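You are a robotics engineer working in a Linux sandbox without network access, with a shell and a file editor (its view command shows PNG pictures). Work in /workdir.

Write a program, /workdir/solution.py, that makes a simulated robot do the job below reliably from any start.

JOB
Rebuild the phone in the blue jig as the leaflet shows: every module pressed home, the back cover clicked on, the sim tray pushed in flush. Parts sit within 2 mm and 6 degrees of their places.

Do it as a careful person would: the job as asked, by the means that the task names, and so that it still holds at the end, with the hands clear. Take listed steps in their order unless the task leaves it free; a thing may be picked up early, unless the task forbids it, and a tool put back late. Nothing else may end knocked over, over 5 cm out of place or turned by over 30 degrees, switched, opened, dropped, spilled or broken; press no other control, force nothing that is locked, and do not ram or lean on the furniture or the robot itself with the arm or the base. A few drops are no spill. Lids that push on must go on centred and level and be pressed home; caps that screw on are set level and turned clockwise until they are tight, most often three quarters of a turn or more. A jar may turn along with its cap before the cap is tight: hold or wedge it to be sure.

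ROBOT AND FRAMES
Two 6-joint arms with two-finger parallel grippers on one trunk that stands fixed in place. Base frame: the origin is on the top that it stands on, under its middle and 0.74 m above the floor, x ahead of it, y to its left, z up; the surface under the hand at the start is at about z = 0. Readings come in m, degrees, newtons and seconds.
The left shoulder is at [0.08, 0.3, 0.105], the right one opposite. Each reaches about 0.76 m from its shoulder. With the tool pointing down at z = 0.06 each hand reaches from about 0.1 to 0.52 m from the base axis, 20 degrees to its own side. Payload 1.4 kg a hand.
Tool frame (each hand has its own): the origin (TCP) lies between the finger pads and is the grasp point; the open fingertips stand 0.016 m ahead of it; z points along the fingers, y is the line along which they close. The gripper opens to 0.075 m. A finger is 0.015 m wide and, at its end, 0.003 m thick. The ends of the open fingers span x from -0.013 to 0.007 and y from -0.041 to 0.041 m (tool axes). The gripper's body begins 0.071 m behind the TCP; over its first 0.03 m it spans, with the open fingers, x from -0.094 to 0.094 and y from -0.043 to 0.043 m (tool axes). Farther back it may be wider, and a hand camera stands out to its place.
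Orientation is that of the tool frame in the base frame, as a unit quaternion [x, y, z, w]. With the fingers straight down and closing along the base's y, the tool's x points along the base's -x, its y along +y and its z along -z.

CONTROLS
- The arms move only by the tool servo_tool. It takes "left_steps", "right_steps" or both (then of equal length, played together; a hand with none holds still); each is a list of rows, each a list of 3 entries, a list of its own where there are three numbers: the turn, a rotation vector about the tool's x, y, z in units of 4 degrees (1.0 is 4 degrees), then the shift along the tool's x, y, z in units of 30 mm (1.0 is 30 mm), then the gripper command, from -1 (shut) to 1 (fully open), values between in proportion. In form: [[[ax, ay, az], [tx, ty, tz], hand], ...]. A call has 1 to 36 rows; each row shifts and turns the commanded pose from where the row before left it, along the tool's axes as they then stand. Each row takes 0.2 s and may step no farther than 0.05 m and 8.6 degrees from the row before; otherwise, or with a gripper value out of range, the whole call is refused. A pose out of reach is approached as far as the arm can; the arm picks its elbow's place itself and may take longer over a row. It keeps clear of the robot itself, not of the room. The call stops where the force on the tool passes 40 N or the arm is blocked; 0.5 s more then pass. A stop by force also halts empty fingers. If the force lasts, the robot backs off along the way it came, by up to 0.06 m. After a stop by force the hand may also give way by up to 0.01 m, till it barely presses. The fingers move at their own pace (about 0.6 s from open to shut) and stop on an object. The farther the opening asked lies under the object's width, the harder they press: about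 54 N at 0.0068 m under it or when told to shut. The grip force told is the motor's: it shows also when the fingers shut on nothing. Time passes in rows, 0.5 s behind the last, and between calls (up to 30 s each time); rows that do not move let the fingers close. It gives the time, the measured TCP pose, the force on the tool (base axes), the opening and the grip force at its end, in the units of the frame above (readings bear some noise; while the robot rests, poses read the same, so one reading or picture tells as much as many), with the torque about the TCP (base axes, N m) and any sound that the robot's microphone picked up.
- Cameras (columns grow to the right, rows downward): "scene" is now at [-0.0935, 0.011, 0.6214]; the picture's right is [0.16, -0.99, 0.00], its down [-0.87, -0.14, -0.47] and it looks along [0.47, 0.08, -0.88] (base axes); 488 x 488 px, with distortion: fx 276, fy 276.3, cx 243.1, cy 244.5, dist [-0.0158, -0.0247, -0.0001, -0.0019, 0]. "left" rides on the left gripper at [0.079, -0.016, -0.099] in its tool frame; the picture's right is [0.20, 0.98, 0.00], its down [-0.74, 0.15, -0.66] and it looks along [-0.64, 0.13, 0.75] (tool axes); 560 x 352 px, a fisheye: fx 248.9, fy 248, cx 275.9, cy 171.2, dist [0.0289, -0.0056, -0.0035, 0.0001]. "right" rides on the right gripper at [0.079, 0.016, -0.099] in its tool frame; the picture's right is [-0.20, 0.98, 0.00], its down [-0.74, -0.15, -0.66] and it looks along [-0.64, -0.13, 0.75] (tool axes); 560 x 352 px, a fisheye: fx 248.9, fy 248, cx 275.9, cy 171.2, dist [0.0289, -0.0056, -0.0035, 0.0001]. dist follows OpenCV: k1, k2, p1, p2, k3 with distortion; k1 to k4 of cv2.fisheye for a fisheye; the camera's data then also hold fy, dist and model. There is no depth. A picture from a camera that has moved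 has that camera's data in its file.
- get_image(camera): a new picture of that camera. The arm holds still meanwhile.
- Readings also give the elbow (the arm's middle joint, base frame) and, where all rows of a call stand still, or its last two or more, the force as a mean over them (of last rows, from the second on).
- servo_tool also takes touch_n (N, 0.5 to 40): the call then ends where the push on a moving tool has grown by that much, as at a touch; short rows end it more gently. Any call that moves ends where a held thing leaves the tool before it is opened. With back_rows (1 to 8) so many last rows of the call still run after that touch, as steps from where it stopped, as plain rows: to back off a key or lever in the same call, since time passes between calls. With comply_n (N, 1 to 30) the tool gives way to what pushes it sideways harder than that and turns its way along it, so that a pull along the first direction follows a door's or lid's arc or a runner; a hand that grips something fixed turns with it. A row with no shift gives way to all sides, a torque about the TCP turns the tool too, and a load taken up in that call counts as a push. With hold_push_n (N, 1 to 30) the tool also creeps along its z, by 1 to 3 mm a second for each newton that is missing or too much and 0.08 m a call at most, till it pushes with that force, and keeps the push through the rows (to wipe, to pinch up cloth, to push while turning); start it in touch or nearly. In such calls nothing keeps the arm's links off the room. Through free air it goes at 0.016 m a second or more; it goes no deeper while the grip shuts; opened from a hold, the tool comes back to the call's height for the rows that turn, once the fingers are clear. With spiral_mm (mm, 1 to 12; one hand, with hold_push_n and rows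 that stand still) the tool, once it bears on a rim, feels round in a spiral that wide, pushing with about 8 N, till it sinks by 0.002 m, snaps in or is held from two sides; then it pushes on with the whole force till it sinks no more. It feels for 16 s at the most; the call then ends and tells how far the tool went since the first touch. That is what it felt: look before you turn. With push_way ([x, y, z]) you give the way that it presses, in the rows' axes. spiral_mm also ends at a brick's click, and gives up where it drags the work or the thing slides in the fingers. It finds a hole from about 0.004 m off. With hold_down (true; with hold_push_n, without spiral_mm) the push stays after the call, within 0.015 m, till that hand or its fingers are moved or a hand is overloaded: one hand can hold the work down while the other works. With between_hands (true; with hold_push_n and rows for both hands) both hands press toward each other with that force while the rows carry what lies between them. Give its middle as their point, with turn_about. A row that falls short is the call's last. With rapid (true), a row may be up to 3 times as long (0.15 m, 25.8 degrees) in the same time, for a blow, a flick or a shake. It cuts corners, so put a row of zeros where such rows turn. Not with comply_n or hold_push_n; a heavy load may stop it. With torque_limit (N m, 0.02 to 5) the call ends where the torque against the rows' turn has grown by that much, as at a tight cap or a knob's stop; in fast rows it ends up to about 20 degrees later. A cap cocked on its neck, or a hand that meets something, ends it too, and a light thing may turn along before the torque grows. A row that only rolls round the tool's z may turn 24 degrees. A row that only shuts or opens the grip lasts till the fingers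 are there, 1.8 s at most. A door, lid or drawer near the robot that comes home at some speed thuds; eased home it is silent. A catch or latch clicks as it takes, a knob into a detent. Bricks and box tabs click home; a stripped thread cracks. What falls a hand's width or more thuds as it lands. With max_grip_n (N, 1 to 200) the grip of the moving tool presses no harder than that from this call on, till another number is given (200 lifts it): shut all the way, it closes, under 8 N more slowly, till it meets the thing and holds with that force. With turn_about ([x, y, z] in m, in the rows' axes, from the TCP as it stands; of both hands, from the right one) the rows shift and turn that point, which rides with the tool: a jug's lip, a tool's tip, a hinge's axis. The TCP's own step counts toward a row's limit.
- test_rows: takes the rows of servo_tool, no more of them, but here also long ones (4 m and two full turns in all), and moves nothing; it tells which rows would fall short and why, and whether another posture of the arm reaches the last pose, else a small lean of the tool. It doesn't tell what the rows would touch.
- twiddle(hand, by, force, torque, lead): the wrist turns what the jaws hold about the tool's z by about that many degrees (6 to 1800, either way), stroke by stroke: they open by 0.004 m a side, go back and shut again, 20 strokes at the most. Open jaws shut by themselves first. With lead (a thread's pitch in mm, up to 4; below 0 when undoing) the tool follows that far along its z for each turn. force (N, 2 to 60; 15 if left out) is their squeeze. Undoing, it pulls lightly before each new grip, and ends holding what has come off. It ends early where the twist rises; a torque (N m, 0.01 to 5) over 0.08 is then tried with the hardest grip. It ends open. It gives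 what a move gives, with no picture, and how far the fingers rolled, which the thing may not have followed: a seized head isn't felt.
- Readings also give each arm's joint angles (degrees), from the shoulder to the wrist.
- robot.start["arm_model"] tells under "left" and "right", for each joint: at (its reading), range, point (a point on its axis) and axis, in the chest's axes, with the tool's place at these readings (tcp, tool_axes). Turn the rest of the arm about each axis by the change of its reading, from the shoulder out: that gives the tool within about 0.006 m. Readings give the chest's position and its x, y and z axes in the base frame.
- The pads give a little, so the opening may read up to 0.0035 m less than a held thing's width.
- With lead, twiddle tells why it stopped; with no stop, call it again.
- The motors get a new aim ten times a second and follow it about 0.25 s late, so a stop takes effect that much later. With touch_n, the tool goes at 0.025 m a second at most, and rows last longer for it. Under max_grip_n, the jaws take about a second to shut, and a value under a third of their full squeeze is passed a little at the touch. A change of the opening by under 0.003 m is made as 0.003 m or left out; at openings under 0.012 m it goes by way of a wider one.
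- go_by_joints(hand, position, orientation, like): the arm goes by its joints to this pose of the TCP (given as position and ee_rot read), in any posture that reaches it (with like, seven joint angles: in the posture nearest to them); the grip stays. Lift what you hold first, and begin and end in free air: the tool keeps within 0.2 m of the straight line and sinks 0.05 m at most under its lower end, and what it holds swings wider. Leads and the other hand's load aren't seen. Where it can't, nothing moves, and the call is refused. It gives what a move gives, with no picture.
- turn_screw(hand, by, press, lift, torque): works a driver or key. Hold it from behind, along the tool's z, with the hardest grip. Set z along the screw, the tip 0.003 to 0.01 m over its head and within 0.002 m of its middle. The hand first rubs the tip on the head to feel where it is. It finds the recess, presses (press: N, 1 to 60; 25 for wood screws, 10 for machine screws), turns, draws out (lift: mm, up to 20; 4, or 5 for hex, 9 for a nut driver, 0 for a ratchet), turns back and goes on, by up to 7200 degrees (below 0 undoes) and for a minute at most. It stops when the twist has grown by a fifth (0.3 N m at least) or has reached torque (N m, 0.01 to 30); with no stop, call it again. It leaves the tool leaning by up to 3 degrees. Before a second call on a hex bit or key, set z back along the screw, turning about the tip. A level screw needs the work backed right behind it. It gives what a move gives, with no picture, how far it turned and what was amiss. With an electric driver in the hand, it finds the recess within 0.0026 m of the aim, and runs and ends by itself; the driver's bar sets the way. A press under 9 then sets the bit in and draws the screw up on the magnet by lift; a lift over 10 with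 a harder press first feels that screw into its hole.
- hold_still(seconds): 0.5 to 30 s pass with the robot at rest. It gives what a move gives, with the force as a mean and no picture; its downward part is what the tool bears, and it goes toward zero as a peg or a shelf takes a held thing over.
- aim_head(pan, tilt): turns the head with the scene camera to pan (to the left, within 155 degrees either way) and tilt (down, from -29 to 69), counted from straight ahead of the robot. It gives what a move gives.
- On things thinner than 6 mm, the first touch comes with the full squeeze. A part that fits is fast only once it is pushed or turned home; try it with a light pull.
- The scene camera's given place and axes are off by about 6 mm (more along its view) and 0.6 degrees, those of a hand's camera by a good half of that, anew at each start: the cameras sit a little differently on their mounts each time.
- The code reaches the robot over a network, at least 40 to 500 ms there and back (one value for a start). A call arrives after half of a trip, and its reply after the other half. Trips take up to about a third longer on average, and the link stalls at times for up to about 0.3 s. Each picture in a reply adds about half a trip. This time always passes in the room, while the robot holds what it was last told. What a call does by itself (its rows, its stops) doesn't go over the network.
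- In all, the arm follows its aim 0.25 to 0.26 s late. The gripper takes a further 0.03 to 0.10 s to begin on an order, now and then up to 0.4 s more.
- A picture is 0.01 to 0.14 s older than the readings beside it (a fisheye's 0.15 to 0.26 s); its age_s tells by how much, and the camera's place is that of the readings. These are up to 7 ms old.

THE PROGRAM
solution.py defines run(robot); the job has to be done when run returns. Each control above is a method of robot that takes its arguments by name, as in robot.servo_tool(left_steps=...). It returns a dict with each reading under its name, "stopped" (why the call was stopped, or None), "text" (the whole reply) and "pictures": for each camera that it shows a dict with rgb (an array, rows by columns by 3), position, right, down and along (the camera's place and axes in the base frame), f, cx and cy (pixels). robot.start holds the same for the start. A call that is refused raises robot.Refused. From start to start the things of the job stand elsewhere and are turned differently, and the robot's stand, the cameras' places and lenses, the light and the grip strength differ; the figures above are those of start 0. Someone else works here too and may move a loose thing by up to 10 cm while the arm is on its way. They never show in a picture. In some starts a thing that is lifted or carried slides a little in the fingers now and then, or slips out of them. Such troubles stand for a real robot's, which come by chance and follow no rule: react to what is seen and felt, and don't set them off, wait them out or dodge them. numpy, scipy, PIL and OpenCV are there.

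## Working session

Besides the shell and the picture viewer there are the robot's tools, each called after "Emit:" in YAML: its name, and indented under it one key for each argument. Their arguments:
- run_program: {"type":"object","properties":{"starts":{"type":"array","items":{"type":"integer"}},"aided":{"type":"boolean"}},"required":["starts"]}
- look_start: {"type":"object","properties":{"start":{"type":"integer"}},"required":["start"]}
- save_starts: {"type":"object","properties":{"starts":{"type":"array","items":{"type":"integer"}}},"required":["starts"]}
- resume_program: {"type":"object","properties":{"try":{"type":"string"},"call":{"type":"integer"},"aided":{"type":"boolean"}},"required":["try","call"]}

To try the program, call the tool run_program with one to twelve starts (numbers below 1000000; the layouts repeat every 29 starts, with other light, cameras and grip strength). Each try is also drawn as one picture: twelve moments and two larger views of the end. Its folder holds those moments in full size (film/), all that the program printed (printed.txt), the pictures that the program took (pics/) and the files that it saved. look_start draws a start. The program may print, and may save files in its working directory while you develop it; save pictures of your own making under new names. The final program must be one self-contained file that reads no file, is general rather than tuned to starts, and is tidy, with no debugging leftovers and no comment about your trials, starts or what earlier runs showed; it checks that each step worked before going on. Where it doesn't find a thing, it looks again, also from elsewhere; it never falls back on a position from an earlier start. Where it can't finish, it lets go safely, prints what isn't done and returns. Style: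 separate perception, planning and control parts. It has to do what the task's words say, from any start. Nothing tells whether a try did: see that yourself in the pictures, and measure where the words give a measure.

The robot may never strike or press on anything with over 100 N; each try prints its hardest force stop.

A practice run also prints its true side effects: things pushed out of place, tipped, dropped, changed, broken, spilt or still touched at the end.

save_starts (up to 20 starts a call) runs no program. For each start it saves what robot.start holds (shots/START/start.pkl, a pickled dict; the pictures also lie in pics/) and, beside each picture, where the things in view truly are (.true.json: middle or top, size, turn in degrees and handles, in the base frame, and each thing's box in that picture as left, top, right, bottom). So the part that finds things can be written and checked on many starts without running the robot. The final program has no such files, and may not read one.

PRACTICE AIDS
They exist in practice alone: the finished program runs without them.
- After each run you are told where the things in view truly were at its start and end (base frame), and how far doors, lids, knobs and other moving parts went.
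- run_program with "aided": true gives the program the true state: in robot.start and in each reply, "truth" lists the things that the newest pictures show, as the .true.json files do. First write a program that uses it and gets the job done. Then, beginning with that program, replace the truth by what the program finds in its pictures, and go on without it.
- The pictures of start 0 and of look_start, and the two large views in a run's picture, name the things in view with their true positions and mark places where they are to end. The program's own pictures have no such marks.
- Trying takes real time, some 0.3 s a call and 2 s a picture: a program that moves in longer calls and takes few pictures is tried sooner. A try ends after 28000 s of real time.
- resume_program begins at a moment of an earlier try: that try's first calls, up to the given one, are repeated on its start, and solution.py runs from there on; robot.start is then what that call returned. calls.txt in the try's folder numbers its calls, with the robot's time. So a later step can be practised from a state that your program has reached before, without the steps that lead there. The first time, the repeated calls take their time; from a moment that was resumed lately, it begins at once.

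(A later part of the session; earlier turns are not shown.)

```bash
cd /workdir && cat src/i_job.py
```

```text
# ----------------------------------------------------------------------------
# Control: the steps of the job.
# ----------------------------------------------------------------------------

ATTEMPTS = 10
POSSIBLE, LIKELY, CERTAIN = 0.65, 0.75, 1.15  # scores of a search
GRIP_FORCE = 15.0
RUN_UP = 24.0
MARGINS = (14.0, 5.0)  # of reach: ample and scant


class Job:
    """One hand works at a time, while the other waits out of the way."""

    def __init__(self, robot):
        start = robot.start
        self.robot = robot
        self.estimate = Estimate({side: Chain(start["arm_model"][side], start["chest position"]) for side in PARKING})
        self.scene = Scene(robot, self.estimate)
        self.sounds = []
        self.hands = {side: Hand(robot, side, self.estimate, self.sounds) for side in self.estimate.chains}
        self.busy = None
        self.grasp = self.taken_from = None
        self.tried = {part: [] for part in LEAFLET_ORDER}
        self.mishaps = (Trouble, robot.Refused, ValueError, LookupError, cv2.error)

    # Getting about

    def seat(self, part):
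        return self.estimate.place("jig") @ flat_pose(*part.seat)

    def take_turn(self, side=None):
        """Clear the other hand, or both, out of the way."""
        if self.busy not in (side, None):
            self.travel(self.hands[self.busy], PARKING[self.busy])
        self.busy = side
        return self.hands.get(side)

    def travel(self, hand, goal, opening=None):
        """Up, over and down to a goal, the higher the more of the hand or of its load hangs below the tips."""
        loads = [carry(where.pose, part.skin) for part, where in self.scene.parts.items() if where.holder == hand.side]
        lowest = max(overhang(tip, points) for tip in (hand.tip, goal) for points in (GRIPPER_BODY, *loads))
        height = TRAVEL_HEIGHT + max(lowest - 7, 0)
        try:
            if hand.tip[2, 3] < height - 12:
                hand.move(at_height(hand.tip, height), pace=10)
            route = [at_height(tip, height) for tip in (hand.tip, goal) if tip[2, 3] < height - 3]
            hand.move(*route, goal, opening=opening)
        except Cramped:
            route = next((route for route in detours(hand.tip, goal, height) if hand.can_reach(*route)), None)
            log("DETOUR", route and [tip[:3, 3].round() for tip in route])
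            if route is None:
                raise
            hand.move(*route, opening=opening)

    def align(self, hand, goal, look, tolerance, tries=4):
        """Move and look in turns until the hand is at a goal, which the looks may shift."""
        for _ in range(tries):
            hand.settle(goal(), np.multiply(tolerance, 0.8))
            look()
            if np.less(hand.miss(goal()), tolerance).all():
                return True
        return False

    def reachable(self, side, tips, margin=MARGINS[0]):
        """Whether a hand can come down to all of these poses, with a margin toward its shoulder and the trunk."""
        hand, route = self.take_turn(side), []
        for tip in tips:
            above = at_height(tip, max(TRAVEL_HEIGHT, tip[2, 3]))
            inward = [hand.chain.points[0, :2], (0, 0)] - tip[:2, 3]
            route += [above, *(pose((*(margin * way / np.linalg.norm(way)), -3)) @ tip for way in inward), above]
        return hand.can_reach(*route)

    def first_reachable(self, ways, places):
        """The first of some grasps that its hand can bring to all of these places with ease, or else at all."""
        for margin, grasp in product(MARGINS, islice(ways, 14)):
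            if self.reachable(grasp.side, [place @ grasp.pose for place in places], margin):
                return grasp
        return None

    def from_slot_side(self, tips):
        """The first of some poses in the jig's frame that a hand can come up to from the slot's side, and that hand."""
        for margin, tip, side in product(MARGINS, tips, sorted(self.hands, key=lambda side: side != self.busy)):
            route = [self.estimate.place("jig") @ pose((-out, 0, 0)) @ tip for out in (RUN_UP, 0)]
            if strain(self.scene, side, [route])[0] < np.inf and self.reachable(side, route[:1], margin):
                return self.hands[side], tip
        raise Trouble("no hand gets at the phone from the slot's side")

    # Looking

    def begin(self):
        """Lift the hands over whatever stands near them, and get to know them and the table."""
        for side, hand in self.hands.items():
            hand.move(pose((*(hand.tip - PARKING[side])[:2, 3], 0)) @ PARKING[side], PARKING[side], opening=WIDEST)
            first = self.robot.start["pictures"][side]["rgb"].astype(np.float32)
            if not (self.scene.calibrate(hand, first) or self.scene.calibrate(hand, hand.picture())):
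                raise Trouble(f"the {side} camera does not show its fingers")
        self.survey()

    def survey(self):
        """With the hands away, find the large things on the table, if need be with the head turned."""
        self.take_turn()
        in_use = {"jig"} | {where.holder for where in self.scene.parts.values()
                            if where.holder in FIXTURES or not where.astray}
        picture = self.scene.overview()
        missing = self.scene.survey(picture, [name for name in (*FIXTURES, BACK_COVER.name) if name in in_use])
        for turn in (20, -20):
            missing = missing and self.scene.survey(self.scene.overview(turn), missing)
        self.scene.chart(picture)
        never_seen = [name for name in FIXTURES if name not in self.scene.from_afar]
        if never_seen:
            raise Trouble(f"the {never_seen[0]} is nowhere to be seen")

    def look(self, hand, fixture, part=None, freedom=None):
        """Make sure of a fixture. Returns a part's pose on its holder, or None if it does not show there."""
        for _ in range(2):
            sighting = self.scene.look(hand, fixture, part, freedom)
            if sighting.fixture:
                return sighting.part
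        raise Trouble(f"the {fixture} is not where it was")

    def watch_part(self, hand, part):
        """See that a part lies where it is thought to, and follow it if it has shifted."""
        where = self.scene.parts[part]
        seen = self.look(hand, where.holder, part, ASTRAY if where.astray else LYING)
        if seen is None:
            raise Trouble(f"the {part.name} is not where it was")
        self.scene.follow(part, seen, hand.camera[:3, 3])

    def watch_load(self, hand, part):
        """Look at the jig, and follow the held part if it has slid in the fingers."""
        seen = self.look(hand, "jig", part, abs(np.kron(np.eye(2), self.scene.parts[part].pose[:3, :3].T)) @ HELD)
        if seen is not None:
            self.scene.follow_slide(part, seen, inverse(hand.mount)[:3, 3])

    def visits(self, centre, height):
        """Bring a camera to one view of a place after another."""
        for side, tip in viewpoints(self.scene, centre, height):
            if self.reachable(side, [tip]):
                self.travel(self.hands[side], tip, WIDEST)
                yield self.hands[side]

    def confirm(self, part, guess):
        """Look closely at what may be a part, until it is clear how it lies. Returns a score and its pose."""
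        centre, views, guesses, best = (guess @ part.centre)[:3, 3], [], [guess], (0, guess)
        for hand in islice(self.visits(centre, TRAVEL_HEIGHT), 4):
            views.append(View(self.scene, hand, part))
            guesses += [place for _, place in views[-1].candidates(centre, 10 + part.size.max() / 2)[:3]]
            best, *others = verdicts(views, guesses)
            rival = max([0.6] + [score for score, place in others if not alike(part, place, best[1], 8, 30)])
            log("confirm", [(round(a, 2), (b @ part.centre)[:3, 3].round(), round(yaw_of(b)), round(tilt_of(b))) for a, b in [best, *others][:5]])
            if (best[0] - rival) * len(views) > 0.45 or len(views) > 1 and best[0] < 0.5:
                break
        return best

    def find(self, part, centre):
        """Search for a part around a place from several sides, and then farther off.
        What looks like it where something else has always stood counts for less."""
        examined, best = [], (0, None)
        around = [carry(flat_pose(*centre, turn), (SEARCH_RADIUS, 0, 0)) for turn in range(0, 360, 45)]
        for middle, count in [(centre, 4)] + [(middle, 1) for middle in around]:
            for hand in islice(self.visits(middle, SEARCH_HEIGHT), count):
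                candidates = View(self.scene, hand, part).candidates(middle, SEARCH_RADIUS)
                log("search", [(round(a, 2), (b @ part.centre)[:3, 3].round(), round(yaw_of(b)), round(tilt_of(b))) for a, b in candidates[:5]])
                for score, guess in candidates[:3]:
                    spot = (guess @ part.centre)[:3, 3]
                    if score > POSSIBLE and all(np.linalg.norm(spot - other) > 8 for other in examined):
                        examined.append(spot)
                        score, place = self.confirm(part, guess)
                        if score > LIKELY:
                            best = best_first([best, (score - 0.45 * self.scene.was_taken(place), place)])[0]
                        if best[0] > CERTAIN:
                            return self.scene.note(part, best[1])
            if best[0] > LIKELY:
                break
        if best[1] is None:
            raise Trouble(f"the {part.name} is nowhere to be seen")
        self.scene.note(part, best[1])

    # Taking and setting down

    def choose(self, part, places):
        """The best grasp with which a hand can take a part at the first place and bring it to the others."""
        relief, tried = self.scene.relief(part), self.tried[part]
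        ways = sorted(grasps(self.scene, part, places), key=lambda way: way.cost + sum(map(way.likeness, tried)))
        return self.first_reachable(filter(None, (with_room(way, places[0], relief) for way in ways)), places)

    def pick(self, part, grasp):
        """Come down over a part, looking on the way, grip it and lift it."""
        hand = self.take_turn(grasp.side)

        def goal():
            return self.scene.place_of(part) @ grasp.pose

        def look():
            self.watch_part(hand, part)

        self.travel(hand, at_height(goal(), TRAVEL_HEIGHT), grasp.opening)
        look()
        self.tried[part].append(grasp)
        hand.move(at_height(goal(), carry(self.scene.place_of(part), part.skin)[:, 2].max() + 6))
        look()
        self.align(hand, lambda: raised(goal(), 1.5 * HOVER * grasp.touching), look, (0.9, 0.6))
        if grasp.touching:
            hand.move(raised(goal(), -2), pace=2, free=False)
        self.grasp, self.taken_from = grasp, self.scene.place_of(part)
        if not hand.close_on(grasp.width, GRIP_FORCE):
            hand.grip(grasp.opening)
            raise Trouble(f"the fingers missed the {part.name}")
        self.tried[part].pop()
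        off = twist_of(inverse(goal()) @ hand.tip) * (1, 0, not grasp.touching, 0, 1, 0)
        log("held off", off)
        self.scene.parts[part] = Whereabouts(hand.side, inverse(grasp.pose @ pose(off[:3], off[3:])))
        hand.move(raised(hand.tip, 12), pace=6)

    def set_down(self, part, place):
        """Lay the held part down at a place."""
        hand, held = self.hands[self.grasp.side], self.scene.parts[part].pose
        self.travel(hand, raised(place, 8) @ inverse(held))
        hand.move(raised(place, -2) @ inverse(held), pace=2, free=False)
        self.scene.note(part, at_height(hand.tip @ held, place[2, 3]))
        hand.grip(self.grasp.opening, ease=1)
        hand.move(hand.tip @ pose((0, 0, -20)), pace=8)

    def shift(self, part, grasp, place):
        """Take a part and lay it down elsewhere."""
        self.pick(part, grasp)
        self.tried[part].append(grasp)
        self.set_down(part, place)

    def stop_over(self, part, seat):
        """Move a part to a place from which a hand can bring it to its seat. Returns whether there is one."""
        here = self.scene.place_of(part)
        for place in stopovers(self.scene, part, here, seat)[:8]:
            grasp = self.choose(part, [place, seat]) and self.choose(part, [here, place])
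            if grasp:
                self.shift(part, grasp, place)
                return True
        return False

    def turn_over(self, part, seat):
        """Take a part however it lies, turn it toward face up, let it go at a free place and see how it has landed."""
        for grasp, tip in islice(turnovers(self.scene, part, self.tried[part], seat[:3, 3]), 24):
            if self.reachable(grasp.side, [self.scene.place_of(part) @ grasp.pose, raised(tip, TRAVEL_HEIGHT), tip]):
                log("TURN", grasp.side, grasp.kind, twist_of(grasp.pose), grasp.spare, "tip", tip[:3, 3], tip[:3, 2], "tilt", tilt_of(tip @ inverse(grasp.pose)))
                self.shift(part, grasp, tip @ inverse(grasp.pose))
                return self.find(part, tip[:3, 3] * (1, 1, 0))
        self.drag_out(part)

    def drag_out(self, part):
        """Draw a part that the fingers cannot get around into the open, with their tips on its top."""
        shift, ways = drags(self.scene, part)
        touch = self.first_reachable(ways, [self.scene.place_of(part), shift @ self.scene.place_of(part)])
        if touch is None:
            raise Trouble(f"no hand gets at the {part.name} where it lies")
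        hand = self.take_turn(touch.side)
        self.travel(hand, at_height(self.scene.place_of(part) @ touch.pose, TRAVEL_HEIGHT), WIDEST)
        self.watch_part(hand, part)
        tip = self.scene.place_of(part) @ touch.pose
        log("DRAG", shift[:3, 3], tip[:3, 3], tip[:3, 0])
        hand.shut()
        hand.move(raised(tip, 8))
        hand.settle(raised(tip, 4), (0.9, 1.5))
        hand.move(raised(tip, -3), shift @ raised(tip, -3), pace=3, free=False)
        hand.move(raised(hand.tip, 15), pace=8)
        self.find(part, (shift @ tip)[:3, 3])

    def fetch(self, part):
        """Take a part so that it can be put in. If it does not lie well for that, lay it anew first."""
        for _ in range(ATTEMPTS):
            here, seat = self.scene.place_of(part), self.seat(part)
            if part is SIM_TRAY:
                seat = seat @ pose((-part.size[0] - 12, 0, 0))
            grasp = tilt_of(here) < 25 and self.choose(part, [here, seat])
            if grasp:
                return self.pick(part, grasp)
            if not (tilt_of(here) < 25 and self.stop_over(part, seat)):
                self.turn_over(part, seat)
        raise Trouble(f"the {part.name} does not come to lie face up")

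    # Building in

    def stance(self, part):
        """A hand and a pose from which to work on a part that is in the phone."""
        grasp = self.first_reachable(grasps(self.scene, part, [self.seat(part)]), [self.seat(part)])
        if grasp is None:
            raise Trouble(f"no hand gets at the {part.name}'s seat")
        return grasp

    def lay_in(self, part):
        """Let the held part go just over its seat."""
        hand, where = self.take_turn(self.grasp.side), self.scene.parts[part]

        def goal(height):
            return raised(self.seat(part), height) @ inverse(where.pose)

        def look():
            self.watch_load(hand, part)

        def drop():
            return release_height(part, self.grasp, goal(0), self.scene.relief(part))

        self.travel(hand, at_height(goal(0), TRAVEL_HEIGHT - 5))
        look()
        hover = max(drop() + 1.5, RIM + 3.5 - part.seat[2])
        hand.move(goal(hover + 2))
        self.align(hand, lambda: goal(hover), look, (0.9, 1.6), 2)
        height = drop()
        log("drop", height, "hover", hover)
        if not any(self.align(hand, lambda: goal(height), look, tolerance) for tolerance in ((0.5, 1.25), (0.9, 1.5))):
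            raise Trouble(f"the {part.name} does not come to rest over its seat")
        log("release", hand.tip[:3, 3] - goal(height)[:3, 3])
        hand.grip(self.grasp.width + LETTING_GO)
        self.scene.parts[part] = Whereabouts("jig", raised(flat_pose(*part.seat), PROUD * part.snaps))
        hand.move(raised(hand.tip, 12), pace=6)
        seen = self.look(hand, "jig", part, LANDED)
        if seen is not None and not near_seat(part, Whereabouts("jig", seen)):
            self.scene.parts[part].astray = True
            raise Trouble(f"the {part.name} has landed beside its seat")

    def bear_on(self, part, grasp, forces, spot=(0, 0)):
        """Push on a spot of a part in the phone with the shut fingers, with one force after another."""
        hand, seated = self.take_turn(grasp.side), flat_pose(*part.seat)
        self.scene.parts[part] = Whereabouts("jig", seated)
        tip = pressing_pose(seated @ grasp.pose, np.add(part.seat[:2], spot), self.scene.solids_of("jig"))

        def goal(height):
            return raised(self.estimate.place("jig") @ tip, height)

        hand.shut()
        if hand.miss(goal(0))[0] > 15:
            self.travel(hand, goal(15))
        hand.move(goal(8))
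        self.align(hand, lambda: goal(5), lambda: self.look(hand, "jig"), (0.9, 1.5))
        hand.move(goal(-2), pace=3, free=False)
        log("touch", (hand.tip - goal(0))[:3, 3])
        hand.push(forces @ self.estimate.place("jig")[:3, :3].T, until="snap")
        log("after", (hand.tip - goal(0))[:3, 3], self.sounds, abs(hand.slack).max())
        hand.move(raised(hand.tip, 15), pace=8)

    def ease_in(self, part, grasp, offset):
        """Take a part off its pocket's edge: stroke it inward from the sides to which it is off, or else from each."""
        reach, sides = np.minimum(part.size[:2] / 2 - 1.8, 12), np.array([(0, -1), (-1, 0), (0, 1), (1, 0)])
        off = sides @ offset[:2] > 0.6
        for side in sides[off] if off.any() else sides:
            forces = [(*-drag * side, -8) for drag in (0, 4, 6.5)[:2 + off.any()]]
            self.bear_on(part, grasp, np.array(forces), side * reach)

    def offset_of(self, part):
        """How far the top of a part in the phone is off its place. It takes several views to tell how high it is."""
        top, lines = (0, 0, part.top), []
        self.scene.parts[part] = Whereabouts("jig", flat_pose(*part.seat))
        for hand in islice(self.visits(self.seat(part)[:3, 3], TRAVEL_HEIGHT), 5):
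            seen = self.scene.look(hand, "jig", part, ASTRAY).part
            if seen is not None and near_seat(part, Whereabouts("jig", seen)):
                lines.append(((inverse(self.estimate.place("jig")) @ hand.camera)[:3, 3], carry(seen, top)))
            if len(lines) == 3:
                break
        if len(lines) < 2:
            self.scene.parts[part].astray = True
            raise Trouble(f"the {part.name} is not at its seat")
        log("HOME", part.name, len(lines), meeting_point(lines) - part.seat - top, true_of(self.robot, part.name))
        return meeting_point(lines) - part.seat - top

    def press(self, part, grasp, just_laid):
        """Press a part until it is heard to snap in or, if it has no catch, seen to lie in its seat.
        The battery is too broad for its tilt to show, so it is always eased in first."""
        offset = np.zeros(3)
        for attempt in range(0 if just_laid and part is not BATTERY else 1, 4):
            if attempt:
                self.ease_in(part, grasp, offset)
            self.bear_on(part, grasp, part.pushes)
            if part.snaps and "snap" in self.sounds:
                return
            offset = self.offset_of(part)
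            if is_home(offset) and not part.snaps:
                return
            if (attempt == 3 or attempt and offset[2] > 1.5) and self.take_out(part, offset):
                break
        raise Trouble(f"the {part.name} does not go home")

    def take_out(self, part, offset):
        """Take a part that is stuck off its place, to lay it in anew. Returns whether the fingers get at it."""
        self.scene.parts[part] = Whereabouts("jig", flat_pose(*part.seat + offset.clip((-9, -9, 0.5), (9, 9, 2.5))))
        grasp = self.choose(part, [self.scene.place_of(part), self.seat(part)])
        if grasp:
            self.pick(part, grasp)
        return grasp is not None

    def insert(self, part):
        """Put the held tray's inner end into its slot. It is aimed high, since a blocked end slides down."""
        hand, where = self.take_turn(self.grasp.side), self.scene.parts[part]

        def goal(out, height):
            return self.seat(part) @ pose((-part.size[0] - out, 0, height)) @ inverse(where.pose)

        def look():
            self.watch_load(hand, part)

        def depth():
            return (inverse(self.seat(part)) @ hand.tip @ where.pose)[0, 3] + part.size[0]

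        def enters(height):
            self.align(hand, lambda: goal(5, height), look, (0.5, 0.6))
            for out in range(2, -21, -3):
                hand.move(goal(out, height if out > -5 else 0.4), pace=2, free=False)
                log("insert", out, (hand.tip - goal(out, 0))[:3, 3])
                if depth() > 14.5 or depth() + out < -4.2:
                    break
            return depth() > 8 and hand.miss(goal(0, 0))[1] < 2.2

        self.travel(hand, goal(14, 2))
        look()
        if not any(enters(height) for height in (1, 1.8, 1.4, 2.5, 0.3, 1.8)):
            hand.move(goal(14, 2), pace=6)
            raise Trouble(f"the {part.name} does not go into its slot")
        self.scene.parts[part] = Whereabouts("jig", flat_pose(*part.seat) @ pose((depth() - part.size[0], 0, 0)))
        hand.grip(self.grasp.width + LETTING_GO)
        hand.move(pose(-24 * self.seat(part)[:3, 0]) @ hand.tip, pace=6)
        if self.look(hand, "jig", part, SLIDING) is None and self.is_flush(part):
            self.scene.parts[part] = Whereabouts("jig", flat_pose(*part.seat) @ pose((-part.size[0], 0, 0)), True)
            raise Trouble(f"the {part.name} has not stayed in its slot")

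    def is_flush(self, part):
        """Look from above whether the tray still sticks out."""
        hand, tip = self.from_slot_side(overlooking_poses(flat_pose(*part.seat)))
        self.travel(hand, self.estimate.place("jig") @ tip, WIDEST)
        self.look(hand, "jig")
        return not self.scene.sticks_out(hand, part)

    def push_flush(self, part):
        """Push the tray in with the shut fingers until it is seen to be flush. They rise a little
        as they push, since pressing the tray down would lever the phone out of the jig."""
        for height, force in ((0, 10), (2, 16), (3.5, 16), (3, 24)):
            hand, tip = self.from_slot_side(pushing_poses(flat_pose(*part.seat)))

            def goal(out):
                return self.estimate.place("jig") @ pose((-out, 0, height - out / 15)) @ tip

            hand.shut()
            if np.less(hand.miss(goal(RUN_UP)), (30, 15)).all():
                hand.move(goal(RUN_UP))
            else:
                self.travel(hand, goal(RUN_UP))
            self.align(hand, lambda: goal(RUN_UP - 3), lambda: self.look(hand, "jig"), (1, 1))
            for out in (15, 9, 3, -2):
                hand.move(goal(out), pace=2, free=False)
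            hand.push(np.outer((force / 2, force), self.seat(part)[:3, 0]))
            log("pushed", (hand.tip - goal(0))[:3, 3])
            hand.move(goal(15), pace=6)
            if self.is_flush(part):
                return
        raise Trouble(f"the {part.name} does not go in flush")

    def build_in(self, part):
        """Do whatever is left to do for a part, from where it is now."""
        where = self.scene.parts[part]
        if where.holder not in self.hands and not near_seat(part, where):
            self.fetch(part)
        held = self.scene.parts[part].holder in self.hands
        if held:
            (self.insert if part is SIM_TRAY else self.lay_in)(part)
        if part is SIM_TRAY:
            self.push_flush(part)
        else:
            self.press(part, self.grasp if held else self.stance(part), held)

    def recover(self, part):
        """After a mishap, find out anew where the part and everything else is.
        A part that is still in the hand is put back unless its grasp deserves another try."""
        hand = self.hands.get(self.scene.parts[part].holder)
        if hand and not hand.close_on(self.grasp.width, GRIP_FORCE):
            self.scene.note(part, flat_pose(*hand.tip[:2, 3]), ())
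            hand.grip(self.grasp.width + LETTING_GO)
        elif hand and self.grasp in self.tried[part]:
            self.set_down(part, self.taken_from)
        elif hand:
            self.tried[part].append(self.grasp)
        self.survey()
        where = self.scene.parts[part]
        if where.holder not in self.hands and (where.holder != "jig" or where.astray):
            self.find(part, self.scene.place_of(part)[:3, 3])

    def fit_in(self, part, lost=False):
        """Build a part in, starting over after each mishap."""
        for attempt in range(ATTEMPTS):
            try:
                if attempt or lost:
                    self.recover(part)
                return self.build_in(part)
            except self.mishaps as trouble:
                print(f"Trouble with the {part.name}: {trouble}")
                log("TROUBLE", part.name, trouble)
        raise Trouble(f"the {part.name} is still not in after {ATTEMPTS} attempts")

    def mend(self, parts):
        """If a part has been heard to pop out and not to snap back, press the parts once more, the latest first."""
        for part in [BACK_COVER] if BACK_COVER in parts else parts[::-1]:
            if part.snaps and self.sounds.count("snap") - self.sounds.count("pop") < parts[-1].snaps:
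                try:
                    self.bear_on(part, self.stance(part), part.pushes)
                except self.mishaps as trouble:
                    print(f"Trouble in pressing the {part.name} again: {trouble}")
        self.sounds.clear()

    def inspect(self, parts):
        """See that the parts which nothing holds are still in their seats, and put back any that is not."""
        for part in parts:
            try:
                if part.snaps or is_home(self.offset_of(part)):
                    continue
            except self.mishaps as trouble:
                print(f"Trouble in checking the {part.name}: {trouble}")
            self.fit_in(part, lost=True)

    def retire(self):
        """Put back what is still in a hand, and take the hands away."""
        for _ in range(3):
            try:
                for part, where in list(self.scene.parts.items()):
                    if where.holder in self.hands:
                        self.set_down(part, self.taken_from)
                return self.take_turn()
            except self.mishaps as trouble:
                print(f"Trouble in taking the hands away: {trouble}")


def run(robot):
    job, done = Job(robot), []
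    try:
        job.begin()
        for part in LEAFLET_ORDER:
            if part is BACK_COVER:
                job.inspect(done)
            job.fit_in(part)
            done.append(part)
            job.mend(done)
    except job.mishaps as trouble:
        print(f"Stopped, because {trouble}.")
        print("Not built in:", ", ".join(part.name for part in LEAFLET_ORDER[len(done):]))
    job.retire()
```

```bash
cd /workdir && cat src/g_plan.py src/h_control.py; cat dev/exp15.py; cat dev/exp12.py
```

```text
# ----------------------------------------------------------------------------
# Planning: which hand takes a part, and how.
# ----------------------------------------------------------------------------

class Trouble(Exception):
    """A step did not work."""


class Cramped(Trouble):
    """An arm would have met the robot's body."""


TRAVEL_HEIGHT = 52.0
SEARCH_HEIGHT = 80.0
LEAST_ROOM = 3.0
LEAST_OVERLAP = 1.4
HOVER = 1.2
LETTING_GO = 4.0
GENTLE_FALL, GREATEST_FALL = 22.0, 45.0
TUMBLING_TILT = 118.0
DRAG = 30.0
ROUGH_PITCHES = (-35, -25, -12, 0, 12, 25, 35)
PROUD = 1.2  # how high a part that snaps in rests until it is pressed
PARKING = {"left": hand_pose((245, 330, 145), 0, 15), "right": hand_pose((245, -330, 145), 0, 15)}


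@dataclass(eq=False)
class Grasp:
    """A hand, which of a part's grips it uses, its tip's pose in the part's frame, the part's width
    between the fingers, how much higher they could hold it, their opening as they come down,
    and whether they have to go down until they touch what the part lies on."""
    side: str
    kind: int
    pose: np.ndarray
    width: float
    spare: float
    cost: float
    opening: float = WIDEST
    touching: bool = False

    def likeness(self, other):
        """What it costs to try this after another one has failed."""
        return 4 * (self.kind == other.kind) + 6 * (np.linalg.norm(turn_of(inverse(self.pose) @ other.pose)) < 8)


def leaning_pose(point, yaw, pitch):
    """Tip pose whose lower corner is at the point's height."""
    return raised(hand_pose(point, yaw, pitch), 0.4 * TIP_LENGTH * abs(np.sin(np.radians(pitch))))


def on_its_corner(tip, point):
    """A tip pose, moved so that the fingertips' lowest spot is at a point."""
    corner = 0.4 * TIP_LENGTH * np.sign(tip[2, 0].round(1)) * tip[:3, 0]
    return pose(point + corner - tip[:3, 3]) @ tip


def overhang(tip, points):
    """How far below the fingertips the lowest of some points hangs, which are given in the tip's axes."""
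    return -(points @ tip[2, :3]).min()


def headroom(relief, tip, narrowest, widest):
    """How far a tip pose must be raised for the fingers to clear the relief at these openings."""
    points = []
    for height in (0, 1, 2, 4, 7, 11, 16, 22, 30):
        along = np.arange(TIP_LENGTH / 2, -TIP_LENGTH / 2 - 0.9 * height - 0.1, -0.75)
        across = np.arange(narrowest / 2 + 0.3, widest / 2 + 3.5 + 0.19 * height, 0.5)
        points.append(np.stack(np.meshgrid(along, np.r_[across, -across], -height), -1).reshape(-1, 3))
    points = carry(tip, np.vstack(points))
    return float((relief(points) - points[:, 2]).max())


def body_clears(scene, part, tips):
    """For each tip pose, whether the gripper's body stays over the table and over all that stands on it."""
    points = np.array([carry(tip, GRIPPER_BODY) for tip in tips])
    return (points[..., 2] > scene.ceiling(part, points) + 4).all(-1)


def strain(scene, side, tips):
    """Cost of working at each set of tip poses, for the arm and for the gripper's nearness to tall things.
    It is infinite where a pose is out of reach, at its own height or at that of travel,
    or brings the wrist close to the table or to the other hand."""
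    tips = np.array([[[tip, at_height(tip, max(TRAVEL_HEIGHT, tip[2, 3]))] for tip in row] for row in tips])
    chain, angles = scene.estimate.chains[side], scene.estimate.angles(side, tips)
    room, wrist = chain.room(angles).min((1, 2)), chain.wrist(angles)
    apart = np.linalg.norm(wrist[..., :2] - PARKING[side][:2, 3] * (1, -1), axis=-1)
    barred = (room < LEAST_ROOM) | ((wrist[..., 2] < 90) | (apart < 160)).any((1, 2))
    stretch = np.nan_to_num(np.clip(85 - angles[..., 2], 0, None)).max((1, 2))
    sideways = np.nan_to_num(np.clip(abs(angles[..., 4] - 90) - 45, 0, None)).max((1, 2))
    body = (GRIPPER_BODY @ np.swapaxes(tips[:, :, 0, :3, :3], -1, -2)) + tips[:, :, :1, :3, 3]
    crowding = (scene.skyline(body) - body[..., 2]).clip(0, 100).max((1, 2))
    return np.where(barred, np.inf, 0.15 * stretch + sideways + np.clip(8 - room, 0, None) + 0.3 * crowding)


def with_hands(scene, ways, places):
    """Grasps of some ways to hold a part, by each hand that can hold it so at all of these places, best first."""
    found = []
    for side in PARKING if ways else ():
        costs = strain(scene, side, [[place @ way[1] for place in places] for way in ways])
        found += [Grasp(side, *way[:4], way[4] + cost) for way, cost in zip(ways, costs) if cost < np.inf]
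    return sorted(found, key=lambda grasp: grasp.cost)


def grasps(scene, part, places):
    """The ways to hold a part at all of these places, best first."""
    ways = []
    for rank, grip in enumerate(part.grips):
        flank = carry(flat_pose(*grip.point, grip.yaws[0]), (0, grip.width / 2 - 0.4, 0))
        spare = part.height(flank) - grip.point[2] - LEAST_OVERLAP
        for yaw, pitch in product(grip.yaws, grip.pitches):
            cost = 10 * rank + 0.8 * abs(pitch - grip.pitches[0])
            ways.append((rank, leaning_pose(grip.point, yaw, pitch), grip.width, spare, cost))
    if scene.parts[part].astray:
        clear = body_clears(scene, part, [places[0] @ way[1] for way in ways])
        ways = [(*way[:4], way[4] + 25 * (not free)) for way, free in zip(ways, clear)]
    return with_hands(scene, ways, places)


def with_room(grasp, place, relief):
    """A grasp raised and narrowed until the fingers clear what is around the part; None if they cannot."""
    tip, options = place @ grasp.pose, []
    for gap, handicap in ((8 + 0.1 * grasp.width, 0), (LETTING_GO, 0.5)):
        opening = min(grasp.width + gap, WIDEST)
        lift = headroom(relief, tip, grasp.width, opening)
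        options.append((max(lift, 0) + handicap, lift, opening))
    _, lift, opening = min(options)
    if lift > grasp.spare:
        return None
    touching, upward = lift > grasp.spare - 2 * HOVER, tip[2, :3] * (1, 0, 1)
    shift = (lift if touching else max(lift + HOVER, 0)) * upward / (upward @ upward)
    return replace(grasp, pose=grasp.pose @ pose(shift), opening=opening, touching=touching)


def viewpoints(scene, centre, height):
    """Hands and tip poses from which to search around a place, the easiest and most different first."""
    found = []
    for yaw in range(-180, 180, 45):
        tips = [flat_pose(*centre[:2], 0, yaw) @ hand_pose((ahead, 0, height), 0, pitch)
                for ahead, pitch in ((20, -10), (20, 0), (-10, 0), (-50, 0), (-110, 0))]
        outlines = np.array([carry(tip, hand_outline(WIDEST)) for tip in tips])
        clear = (outlines[..., 2] > scene.skyline(outlines)).all(1)
        options = [(cost + 4 * rank if clear[rank] else np.inf, side, rank) for side in PARKING
                   for rank, cost in enumerate(strain(scene, side, [[tip] for tip in tips]))]
        cost, side, rank = min(options)
        if cost < np.inf:
            found.append((cost + 10 * (yaw % 90 > 0), side, tips[rank]))
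    return [entry[1:] for entry in sorted(found, key=lambda entry: entry[0])]


def stopovers(scene, part, here, seat):
    """Free places on the table to set a part down and take it anew, best first."""
    outline = np.array([(x, y, 0) for x in np.linspace(-0.5, 0.5, 5) for y in np.linspace(-0.5, 0.5, 9)]) * part.size
    shifts = sorted(np.mgrid[-300:301:15, -300:301:15].reshape(2, -1).T, key=np.linalg.norm)
    found = []
    for turn in (45, -45, 75, -75, 110, -110, 0):
        places = [flat_pose(*(here[:2, 3] + shift), 0, yaw_of(here) + turn) for shift in shifts]
        room = scene.clearance(part, np.array([carry(place, outline) for place in places])).min(1)
        for place in [place for place, free in zip(places, room) if free > 20][:60:6]:
            legs = [grasps(scene, part, ends) for ends in ((here, place), (place, seat))]
            if all(legs):
                distance = np.linalg.norm(place[:2, 3] - here[:2, 3])
                found.append((legs[0][0].cost + legs[1][0].cost + 0.05 * distance, place))
    return [place for _, place in sorted(found, key=lambda entry: entry[0])]


def rough_grasps(scene, part, place):
    """The ways to hold a part however it lies: by two sides of its main block, in the middle or near an end."""
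    size, slopes, ways = np.r_[part.size[:2], part.solids[0].cage[-1, 2]], abs(place[2, :3]), []
    for axis in [axis for axis in (0, 1) if slopes[axis] < 0.72 and size[axis] < WIDEST - 8] or [2]:
        along, upright = sorted({0, 1, 2} - {axis}, key=lambda other: slopes[other])
        end = max(size[along] / 2 - 6, 0) * (axis < 2)
        for shift, across, pitch in product({-end, 0, end}, (place[:3, axis], -place[:3, axis]), ROUGH_PITCHES):
            yaw, roll = np.degrees([np.arctan2(-across[0], across[1]), np.arcsin(across[2])])
            middle = flat_pose(*carry(place, size * (0, 0, 0.5) + shift * np.eye(3)[along]), yaw)
            tip = middle @ pose(turn=(roll, 0, 0)) @ on_its_corner(hand_pose((0, 0, 0), 0, pitch), np.array([0, 0, -5]))
            spare = 5 + max(size[upright] / 2 - LEAST_OVERLAP, 0)
            cost = 0.1 * abs(pitch) + 0.15 * max(pitch, 0) + 0.3 * abs(roll) + 2 * (shift != 0)
            if body_clears(scene, part, [tip])[0]:
                ways.append((len(part.grips) + axis, inverse(place) @ tip, size[axis], spare, cost))
    relief = scene.relief(part)
    return list(filter(None, (with_room(grasp, place, relief) for grasp in with_hands(scene, ways, [place]))))


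def leanings(part, grasp):
    """Costs and tip poses at the origin that turn a held part toward face up, as low as the table allows; best first.
    A thick part may be left on its side, but a thin one has to be turned past upright. Where the gripper's body
    is in the way of that, it is let go steeply on edge from a little higher up, so that it tumbles over."""
    load, hand, found = carry(inverse(grasp.pose), part.skin), hand_outline(grasp.opening), []
    thin, length = len(part.lies) == 2, part.size.max()
    tumbling_fall = max(88 - 0.7 * length, GREATEST_FALL)
    for pitch, roll in product(range(-80, 81, 5), (0, 35, -35)):
        tip = pose(turn=(roll, 0, 0)) @ hand_pose((0, 0, 0), 0, pitch)
        height = max(overhang(tip, load), overhang(tip, GRIPPER_BODY) + 7, overhang(tip, hand) + 2)
        fall, tilt = height - overhang(tip, load), tilt_of(tip @ inverse(grasp.pose))
        lacking = tilt - 80 - np.degrees(np.arctan2(part.size[2], np.ptp(load @ tip[2, :3])))
        if fall < GREATEST_FALL and not (thin and fall > 0.7 * length):
            cost = np.hypot(tilt, 15) + 6 * max(lacking, 0) + 0.3 * fall + max(fall - GENTLE_FALL, 0)
            found.append((cost, raised(tip, height)))
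        if thin and roll == 0 and fall < tumbling_fall:
            start = np.r_[-length * np.sign(tip[0, 2]), 0, height + tumbling_fall - fall]
            found.append((130 + 4 * abs(tilt - TUMBLING_TILT), pose(start) @ tip))
    return sorted(found, key=lambda entry: entry[0])


def turnovers(scene, part, tried, near):
    """Grasps of a part that lies awkwardly, each with a tip pose to let it go at a free place; best first."""
    spots = np.mgrid[180:WORK_AREA[1]:20, WORK_AREA[2]:WORK_AREA[3]:20].reshape(2, -1).T
    room = scene.clearance(part, spots) - part.size.max() / 2
    penalties = 0.03 * np.linalg.norm(spots - near[:2], axis=1) + 0.4 * (45 - room).clip(0)
    stands = [(penalties[index], flat_pose(*spots[index], 0, yaw))
              for index in penalties.argsort()[:60:3] if room[index] > 10 for yaw in range(-180, 180, 30)]
    plans = [(cost + grasp.cost + sum(map(grasp.likeness, tried)), grasp, tip)
             for grasp in rough_grasps(scene, part, scene.place_of(part)) for cost, tip in leanings(part, grasp)[:5:2]]
    for _, grasp, tip in sorted(plans, key=lambda plan: plan[0]) if stands else ():
        tips = [stand @ tip for _, stand in stands]
        costs = strain(scene, grasp.side, [[tip] for tip in tips]) + [penalty for penalty, _ in stands]
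        costs[~body_clears(scene, part, tips)] = np.inf
        yield from ((grasp, tips[index]) for index in costs.argsort()[:6:5] if costs[index] < np.inf)


def drags(scene, part):
    """A shift that draws a hemmed-in part into the open, and the ways to set the shut fingers on its top for that."""
    place, relief = scene.place_of(part), scene.relief(part)
    skin = carry(place, part.skin)
    top = skin[skin[:, 2] > skin[:, 2].max() - 1].mean(0)
    shift = min((carry(flat_pose(0, 0, 0, turn), (DRAG, 0, 0)) for turn in range(0, 360, 30)),
                key=lambda shift: sum(relief(skin + share * shift).mean() for share in (0.1, 0.2, 0.4, 0.7, 1, 1.4)))
    tips = [(on_its_corner(hand_pose(top, yaw, pitch), top), abs(pitch))
            for yaw, pitch in product(range(-180, 180, 30), (0, 15, -15))]
    ways = [(-1, inverse(place) @ tip, 0, 0, cost) for tip, cost in tips
            if headroom(relief, raised(tip, -2), 0, 2) < 0 and body_clears(scene, part, [tip])[0]]
    return pose(shift), with_hands(scene, ways, [place, pose(shift) @ place])


def detours(start, goal, height):
    """Routes from one tip pose to another that keep the arm farther from the trunk than the straight one."""
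    def aside(tip, ahead, left):
        return pose((np.clip(300 - tip[0, 3], 0, ahead), left, 0)) @ at_height(tip, max(height + 20, tip[2, 3]))

    for ahead, left in ((90, 0), (70, 70), (70, -70), (160, 0), (0, 90), (0, -90)):
        yield aside(start, ahead / 4, left / 4), aside(start, ahead, left), aside(goal, ahead, 0), aside(goal, 0, 0), goal


def release_height(part, grasp, tip, relief):
    """How far over its seat to let a part go, so that neither it nor the opening fingers knock on the phone.
    The cover gets the most room, since what a knock shifts under it cannot be seen."""
    touching = max(DECK - part.seat[2], PROUD * part.snaps)
    room = 6.5 if part is BACK_COVER else 2 + part.size.max() / 70
    return max(headroom(relief, tip, grasp.width, grasp.width + LETTING_GO) + 2.3, touching + room)


def pressing_pose(tip, point, solids):
    """A tip pose, moved so that the shut fingers bear on the solids over a point."""
    return on_its_corner(tip, np.r_[point[:2], surface(solids, np.array([point[:2]], float))])


def pushing_poses(seat):
    """Tip poses at which the side of the shut fingers, held upright, has pushed the tray home."""
    end = seat @ pose((-SIM_TRAY.size[0] / 2, 0, -3.5), (0, -13, 0))
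    return [end @ hand_pose((-2.7, 0, 0), yaw, pitch) @ pose((2.5, 0, 0))
            for pitch in (0, 10, -10, 20, -20) for yaw in ACROSS_X]


def overlooking_poses(seat):
    """Tip poses from which the camera looks down on the tray's outer end."""
    end = carry(seat, (-SIM_TRAY.size[0] / 2, 0, 0))
    return [hand_pose((*end[:2], TRAVEL_HEIGHT), yaw_of(seat) + yaw, pitch)
            for pitch in (0, 15) for yaw in (0, 25, -25, 50, -50)]


# ----------------------------------------------------------------------------
# Control: one hand, moved in true coordinates.
# ----------------------------------------------------------------------------

class Hand:
    """The soft joints trail their command by a `slack`, which is tracked and allowed for.
    The first joint, which bears no weight, also trails its motor by some backlash."""

    ROWS_PER_CALL = 36
    NO_LIMIT = 200
    BLOCKED = 4.0
    BACKLASH = 0.13
    LOST_TRACK = 2.5
    USUAL_SLACK = np.array([0.24, 0.3, 0.15, 0.1, 0.07, 0.08])
    STIFFNESS = np.array([24.4, 24.4, 24.4, 12.0, 12.0, 12.0])
    MOST_SLACK = np.array([0.7, 1.0, 1.0, 0.8, 0.5, 0.5])

    def __init__(self, robot, side, estimate, sounds):
        self.robot, self.side, self.estimate, self.sounds = robot, side, estimate, sounds
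        self.chain = estimate.chains[side]
        self._read(robot.start, robot.start[f"{side}_joint angles"][0])
        self.slack = np.zeros(6)
        picture = robot.start["pictures"][side]
        self.lens = Lens(picture)
        self.mount = inverse(camera_pose(picture)) @ self.chain.forward(self.angles) @ TIP_IN_TOOL
        self.asked_opening = self.opening

    def _read(self, reply, swing):
        tool = np.eye(4)
        tool[:3, :3] = Rotation.from_quat(reply[f"{self.side}_ee_rot"]).as_matrix()
        tool[:3, 3] = np.multiply(reply[f"{self.side}_position"], 1000)
        self.angles = self.chain.solve(tool, np.array(reply[f"{self.side}_joint angles"])[self.chain.used])
        self.angles[0] += np.clip(swing - self.angles[0], -self.BACKLASH, self.BACKLASH)
        self.opening, self.squeeze = reply[f"{self.side}_opening"] * 1000, reply[f"{self.side}_grip_force"]
        self.sounds += [sound for sound in ("snap", "pop") if sound in (reply.get("heard") or "")]

    @property
    def tip(self):
        return self.estimate.tip(self.side, self.angles)

    @property
    def camera(self):
        return self.tip @ inverse(self.mount)

    def picture(self):
        return self.robot.get_image(camera=self.side)["pictures"][self.side]["rgb"].astype(np.float32)

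    def _rows(self, commands):
        grip = float(np.clip(2 * self.asked_opening / WIDEST - 1, -1, 1))
        tools = self.chain.forward(np.array([self.angles + self.slack, *commands]))
        return {f"{self.side}_steps": [[(turn_of(step) / 4).tolist(), (step[:3, 3] / 30).tolist(), grip]
                                       for step in np.linalg.inv(tools[:-1]) @ tools[1:]]}

    def _play(self, commands, **options):
        """Run through joint commands, one to a row. Returns why it stopped early, if it did."""
        for first in range(0, len(commands), self.ROWS_PER_CALL):
            batch = commands[first:first + self.ROWS_PER_CALL]
            swing = self.angles[0]
            for command in batch:
                swing = np.clip(swing, command[0] - 3 * self.BACKLASH, command[0] + 3 * self.BACKLASH)
            reply = self.robot.servo_tool(**self._rows(batch), **options)
            self._read(reply, swing)
            if reply["stopped"] or "out of reach" in reply["text"]:
                self.slack = np.zeros(6)
                return reply["stopped"] or "out of reach"
            self.slack = batch[-1] - self.angles
        return None

    def _between(self, start, end, pace, turning):
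        """Even steps of the joints, in which the tool shifts and turns by no more than so much."""
        samples = self.chain.forward(np.linspace(start, end, 9))
        steps = np.linalg.inv(samples[:-1]) @ samples[1:]
        length, turn = (8 * np.linalg.norm(part, axis=1).max() for part in (steps[:, :3, 3], turn_of(steps)))
        return np.linspace(start, end, int(max(length / pace, turn / turning)) + 2)

    def _path(self, tips, pace, turning=7):
        """Joint angles that take the wrist along straight lines, as far as the joints' limits allow."""
        ends, limits = self.estimate.angles(self.side, tips), (self.chain.limits + (1.5, -1.5)).T
        if self.chain.room(ends).min() < -10:
            raise Trouble(f"the {self.side} hand cannot reach so far")
        path = [self.angles]
        for end in ends.clip(*limits):
            seeds = self._between(path[-1], end, pace, turning)
            line = self.chain.forward(seeds)
            guide = np.c_[(line @ self.chain.roll_centre)[:, :2, 3], line[:, 2, 3]]
            line[:, :3, 3] += np.linspace(guide[0], guide[-1], len(line)) - guide
            angles = self.chain.solve(line, seeds)
            for point in np.where(np.isnan(angles), seeds, angles).clip(*limits)[1:]:
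                path += list(self._between(path[-1], point, pace + 10, turning + 0.5)[1:])

    def _lead(self, path):
        """Commands for a path: each joint is led by the slack that its direction takes."""
        slack, commands = self.slack.clip(-self.MOST_SLACK, self.MOST_SLACK), []
        for before, angles in zip(path, path[1:]):
            change = angles - before
            slack = slack + (np.sign(change) * self.USUAL_SLACK - slack) * np.minimum(abs(change) / 0.08, 1)
            commands.append(angles + slack)
        return commands

    def can_reach(self, *tips):
        """Ask the robot whether the arm gets through these poses without meeting itself."""
        try:
            return "fall short" not in self.robot.test_rows(**self._rows(self._path(tips, 400, 40)[1:]))["text"]
        except (Trouble, self.robot.Refused):
            return False

    def move(self, *tips, opening=None, pace=30.0, free=True):
        """Move through true tip poses. A move through `free` air also corrects the tracked slack."""
        if opening is not None:
            self.asked_opening = opening
        step = twist_of(inverse(self.tip) @ tips[-1])
        self.estimate.stir(self.side, np.linalg.norm(step[:3]) + 2 * np.linalg.norm(step[3:]))
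        path = self._path(tips, pace)
        commands = self._lead(path)
        stopped = self._play(commands + commands[-1:])
        if stopped:
            kind = Cramped if stopped == "out of reach" else Trouble
            raise kind(f"the {self.side} hand did not get through: {stopped}")
        if free:
            self.slack += 0.3 * (commands[-1] - path[-1] - self.slack)
            self.slack = self.slack.clip(-self.MOST_SLACK, self.MOST_SLACK)

    def miss(self, goal):
        """How far the tip is off a goal: sideways, and in height."""
        offset = self.tip[:3, 3] - goal[:3, 3]
        return np.linalg.norm(offset[:2]), abs(offset[2])

    def settle(self, goal, tolerance, tries=8):
        """Move to a goal and correct by the readings until it is met (sideways, and in height)."""
        for moves in range(tries):
            if np.less(self.miss(goal), tolerance).all():
                break
            log("MISS", moves, np.round(self.miss(goal), 1)) if moves and max(self.miss(goal)) > 2.2 else None
            if moves >= 2 and max(self.miss(goal)) > self.BLOCKED:
                raise Trouble(f"something is in the {self.side} hand's way")
            self.move(goal, pace=6)

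    def grip(self, opening, force=None, ease=0.0):
        """Move the fingers alone. The arm gives up a share `ease` of its slack, so as not to creep or press on."""
        self.asked_opening = opening
        self.estimate.stir(self.side, 5)
        command = self.angles + (1 - ease) * self.slack
        self._play([command] * (4 if force else 1), **({"max_grip_n": force} if force else {}))

    def shut(self):
        """Shut the empty fingers. With no limit on their force they are quick."""
        for _ in range(3):
            if self.opening < 2 and self.asked_opening == 0:
                return
            self.grip(0, self.NO_LIMIT)
        raise Trouble(f"the {self.side} fingers do not shut")

    def close_on(self, width, force):
        """Shut the fingers. Returns whether they hold something of this width, which the pads narrow a little."""
        for ease in (0.7, 0, 0):
            self.grip(0, force, ease)
            if self.squeeze > force / 3:
                break
        return abs(self.opening - width + 0.7) < 1.5

    def push(self, forces, until=None):
        """Push on what the tip touches with one force after another, at most `until` a sound is heard; ease off."""
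        base, heard = self.angles + self.slack, len(self.sounds)
        tips = self.chain.forward(self.angles + 0.01 * np.eye(7, 6)) @ TIP_IN_TOOL
        commands = base + forces @ (tips[:6, :3, 3] - tips[6, :3, 3]).T / 0.01 / self.STIFFNESS
        for batch in commands[:, None] if until else [commands]:
            ramps = zip([self.angles + self.slack, *batch], batch)
            stopped = self._play([row for before, after in ramps for row in ((before + after) / 2, after, after)])
            if stopped or until in self.sounds[heard:]:
                break
        if not stopped:
            self._play(list(np.linspace(self.angles + self.slack, base, 5)[1:]) + [base])
        if abs(self.slack).max() > self.LOST_TRACK:  # in free air, the robot drops a command far beyond the hand
            self.slack = np.zeros(6)
def main(robot):
    # the whole job, with about half of the parts dropped once on their way
    job = Job(robot); instrument(job, robot); restored = restore(job, robot)
    rng = np.random.default_rng(int(abs(robot.start['left_position'][2]) * 1e5) + 1)
    to_drop = set() if RESUME else {p for p in LEAFLET_ORDER if rng.random() < DROP_RATE or p.name in ALWAYS}
    first = LEAFLET_ORDER.index(next(p for p in LEAFLET_ORDER if p.name.startswith(RESUME[2].replace('_', ' ')))) if len(RESUME) > 2 else 0
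    last = LEAFLET_ORDER.index(next(p for p in LEAFLET_ORDER if p.name.startswith(RESUME[3].replace('_', ' ')))) if len(RESUME) > 3 else 12
    travel = job.travel
    def faulty(hand, goal, opening=None):
        part = next((p for p in to_drop if job.scene.parts[p].holder == hand.side), None)
        if part is None: return travel(hand, goal, opening)
        to_drop.remove(part)
        hand.move(at_height(hand.tip, TRAVEL_HEIGHT), pace=10)
        if rng.random() < TUMBLE:
            spot = hand.tip; spot[:2, 3] += rng.random() * (goal[:2, 3] - spot[:2, 3]); spot = raised(spot, 30 + 70 * (part is BACK_COVER))
            for tip in [spot @ pose(turn=(0, a, 0)) for a in rng.permutation([-80, 80])]:
                if strain(job.scene, hand.side, [[tip]])[0] < np.inf and hand.can_reach(spot, tip):
                    hand.move(at_height(hand.tip, spot[2, 3]), spot, tip); hand.grip(job.grasp.width + 8); hand.move(spot)
                    log('DROP', part.name, 'tumbled', hand.tip[:3, 3]); raise Trouble('injected drop')
        cmds = hand._lead(hand._path([at_height(goal, TRAVEL_HEIGHT - 5)], 30))[:33]; k = int(rng.integers(1, len(cmds) + 1))
        rows = hand._rows((cmds + cmds[-1:] * 2)[:k + 2])
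        for row in rows[hand.side + '_steps'][k:]: row[2] = min(1, 2 * (job.grasp.width + 8) / 75 - 1)
        reply = robot.servo_tool(**rows); hand._read(reply, hand.angles[0]); hand.slack = np.zeros(6); hand.asked_opening = hand.opening
        log('DROP', part.name, k, len(cmds), hand.tip[:3, 3])
        raise Trouble('injected drop')
    job.travel = faulty
    restored or job.begin()
    for i, part in list(enumerate(LEAFLET_ORDER))[first:last + 1]:
        try:
            if len(RESUME) > 4 and i == first: job.recover(part)
            if part is BACK_COVER and (i > first or not RESUME): job.inspect(LEAFLET_ORDER[:i])
            job.fit_in(part)
            job.mend(LEAFLET_ORDER[:i + 1])
        except (Trouble, robot.Refused) as t:
            log('STOPPED', t); job.retire()
        log('RESULT', part.name, true_of(robot, part.name), true_of(robot, 'phone frame'))
    job.retire()
DROP_RATE = 0.3; ALWAYS = (); TUMBLE = 0.6
ATTEMPTS = 6
def main(robot):
    job = Job(robot); instrument(job, robot); restored = restore(job, robot)
    first = LEAFLET_ORDER.index(next(p for p in LEAFLET_ORDER if p.name.startswith(RESUME[2].replace('_', ' ')))) if len(RESUME) > 2 else 0
    last = LEAFLET_ORDER.index(next(p for p in LEAFLET_ORDER if p.name.startswith(RESUME[3].replace('_', ' ')))) if len(RESUME) > 3 else 12
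    try:
        restored or job.begin()
        for i, part in list(enumerate(LEAFLET_ORDER))[first:last + 1]:
            if part is BACK_COVER and (i > first or not RESUME): job.inspect(LEAFLET_ORDER[:i])
            job.fit_in(part)
            job.mend(LEAFLET_ORDER[:i + 1])
            log('RESULT', part.name, true_of(robot, part.name), true_of(robot, 'phone frame'))
    except (Trouble, robot.Refused) as t:
        log('STOPPED', t); print('STOPPED', t)
    job.retire()
```

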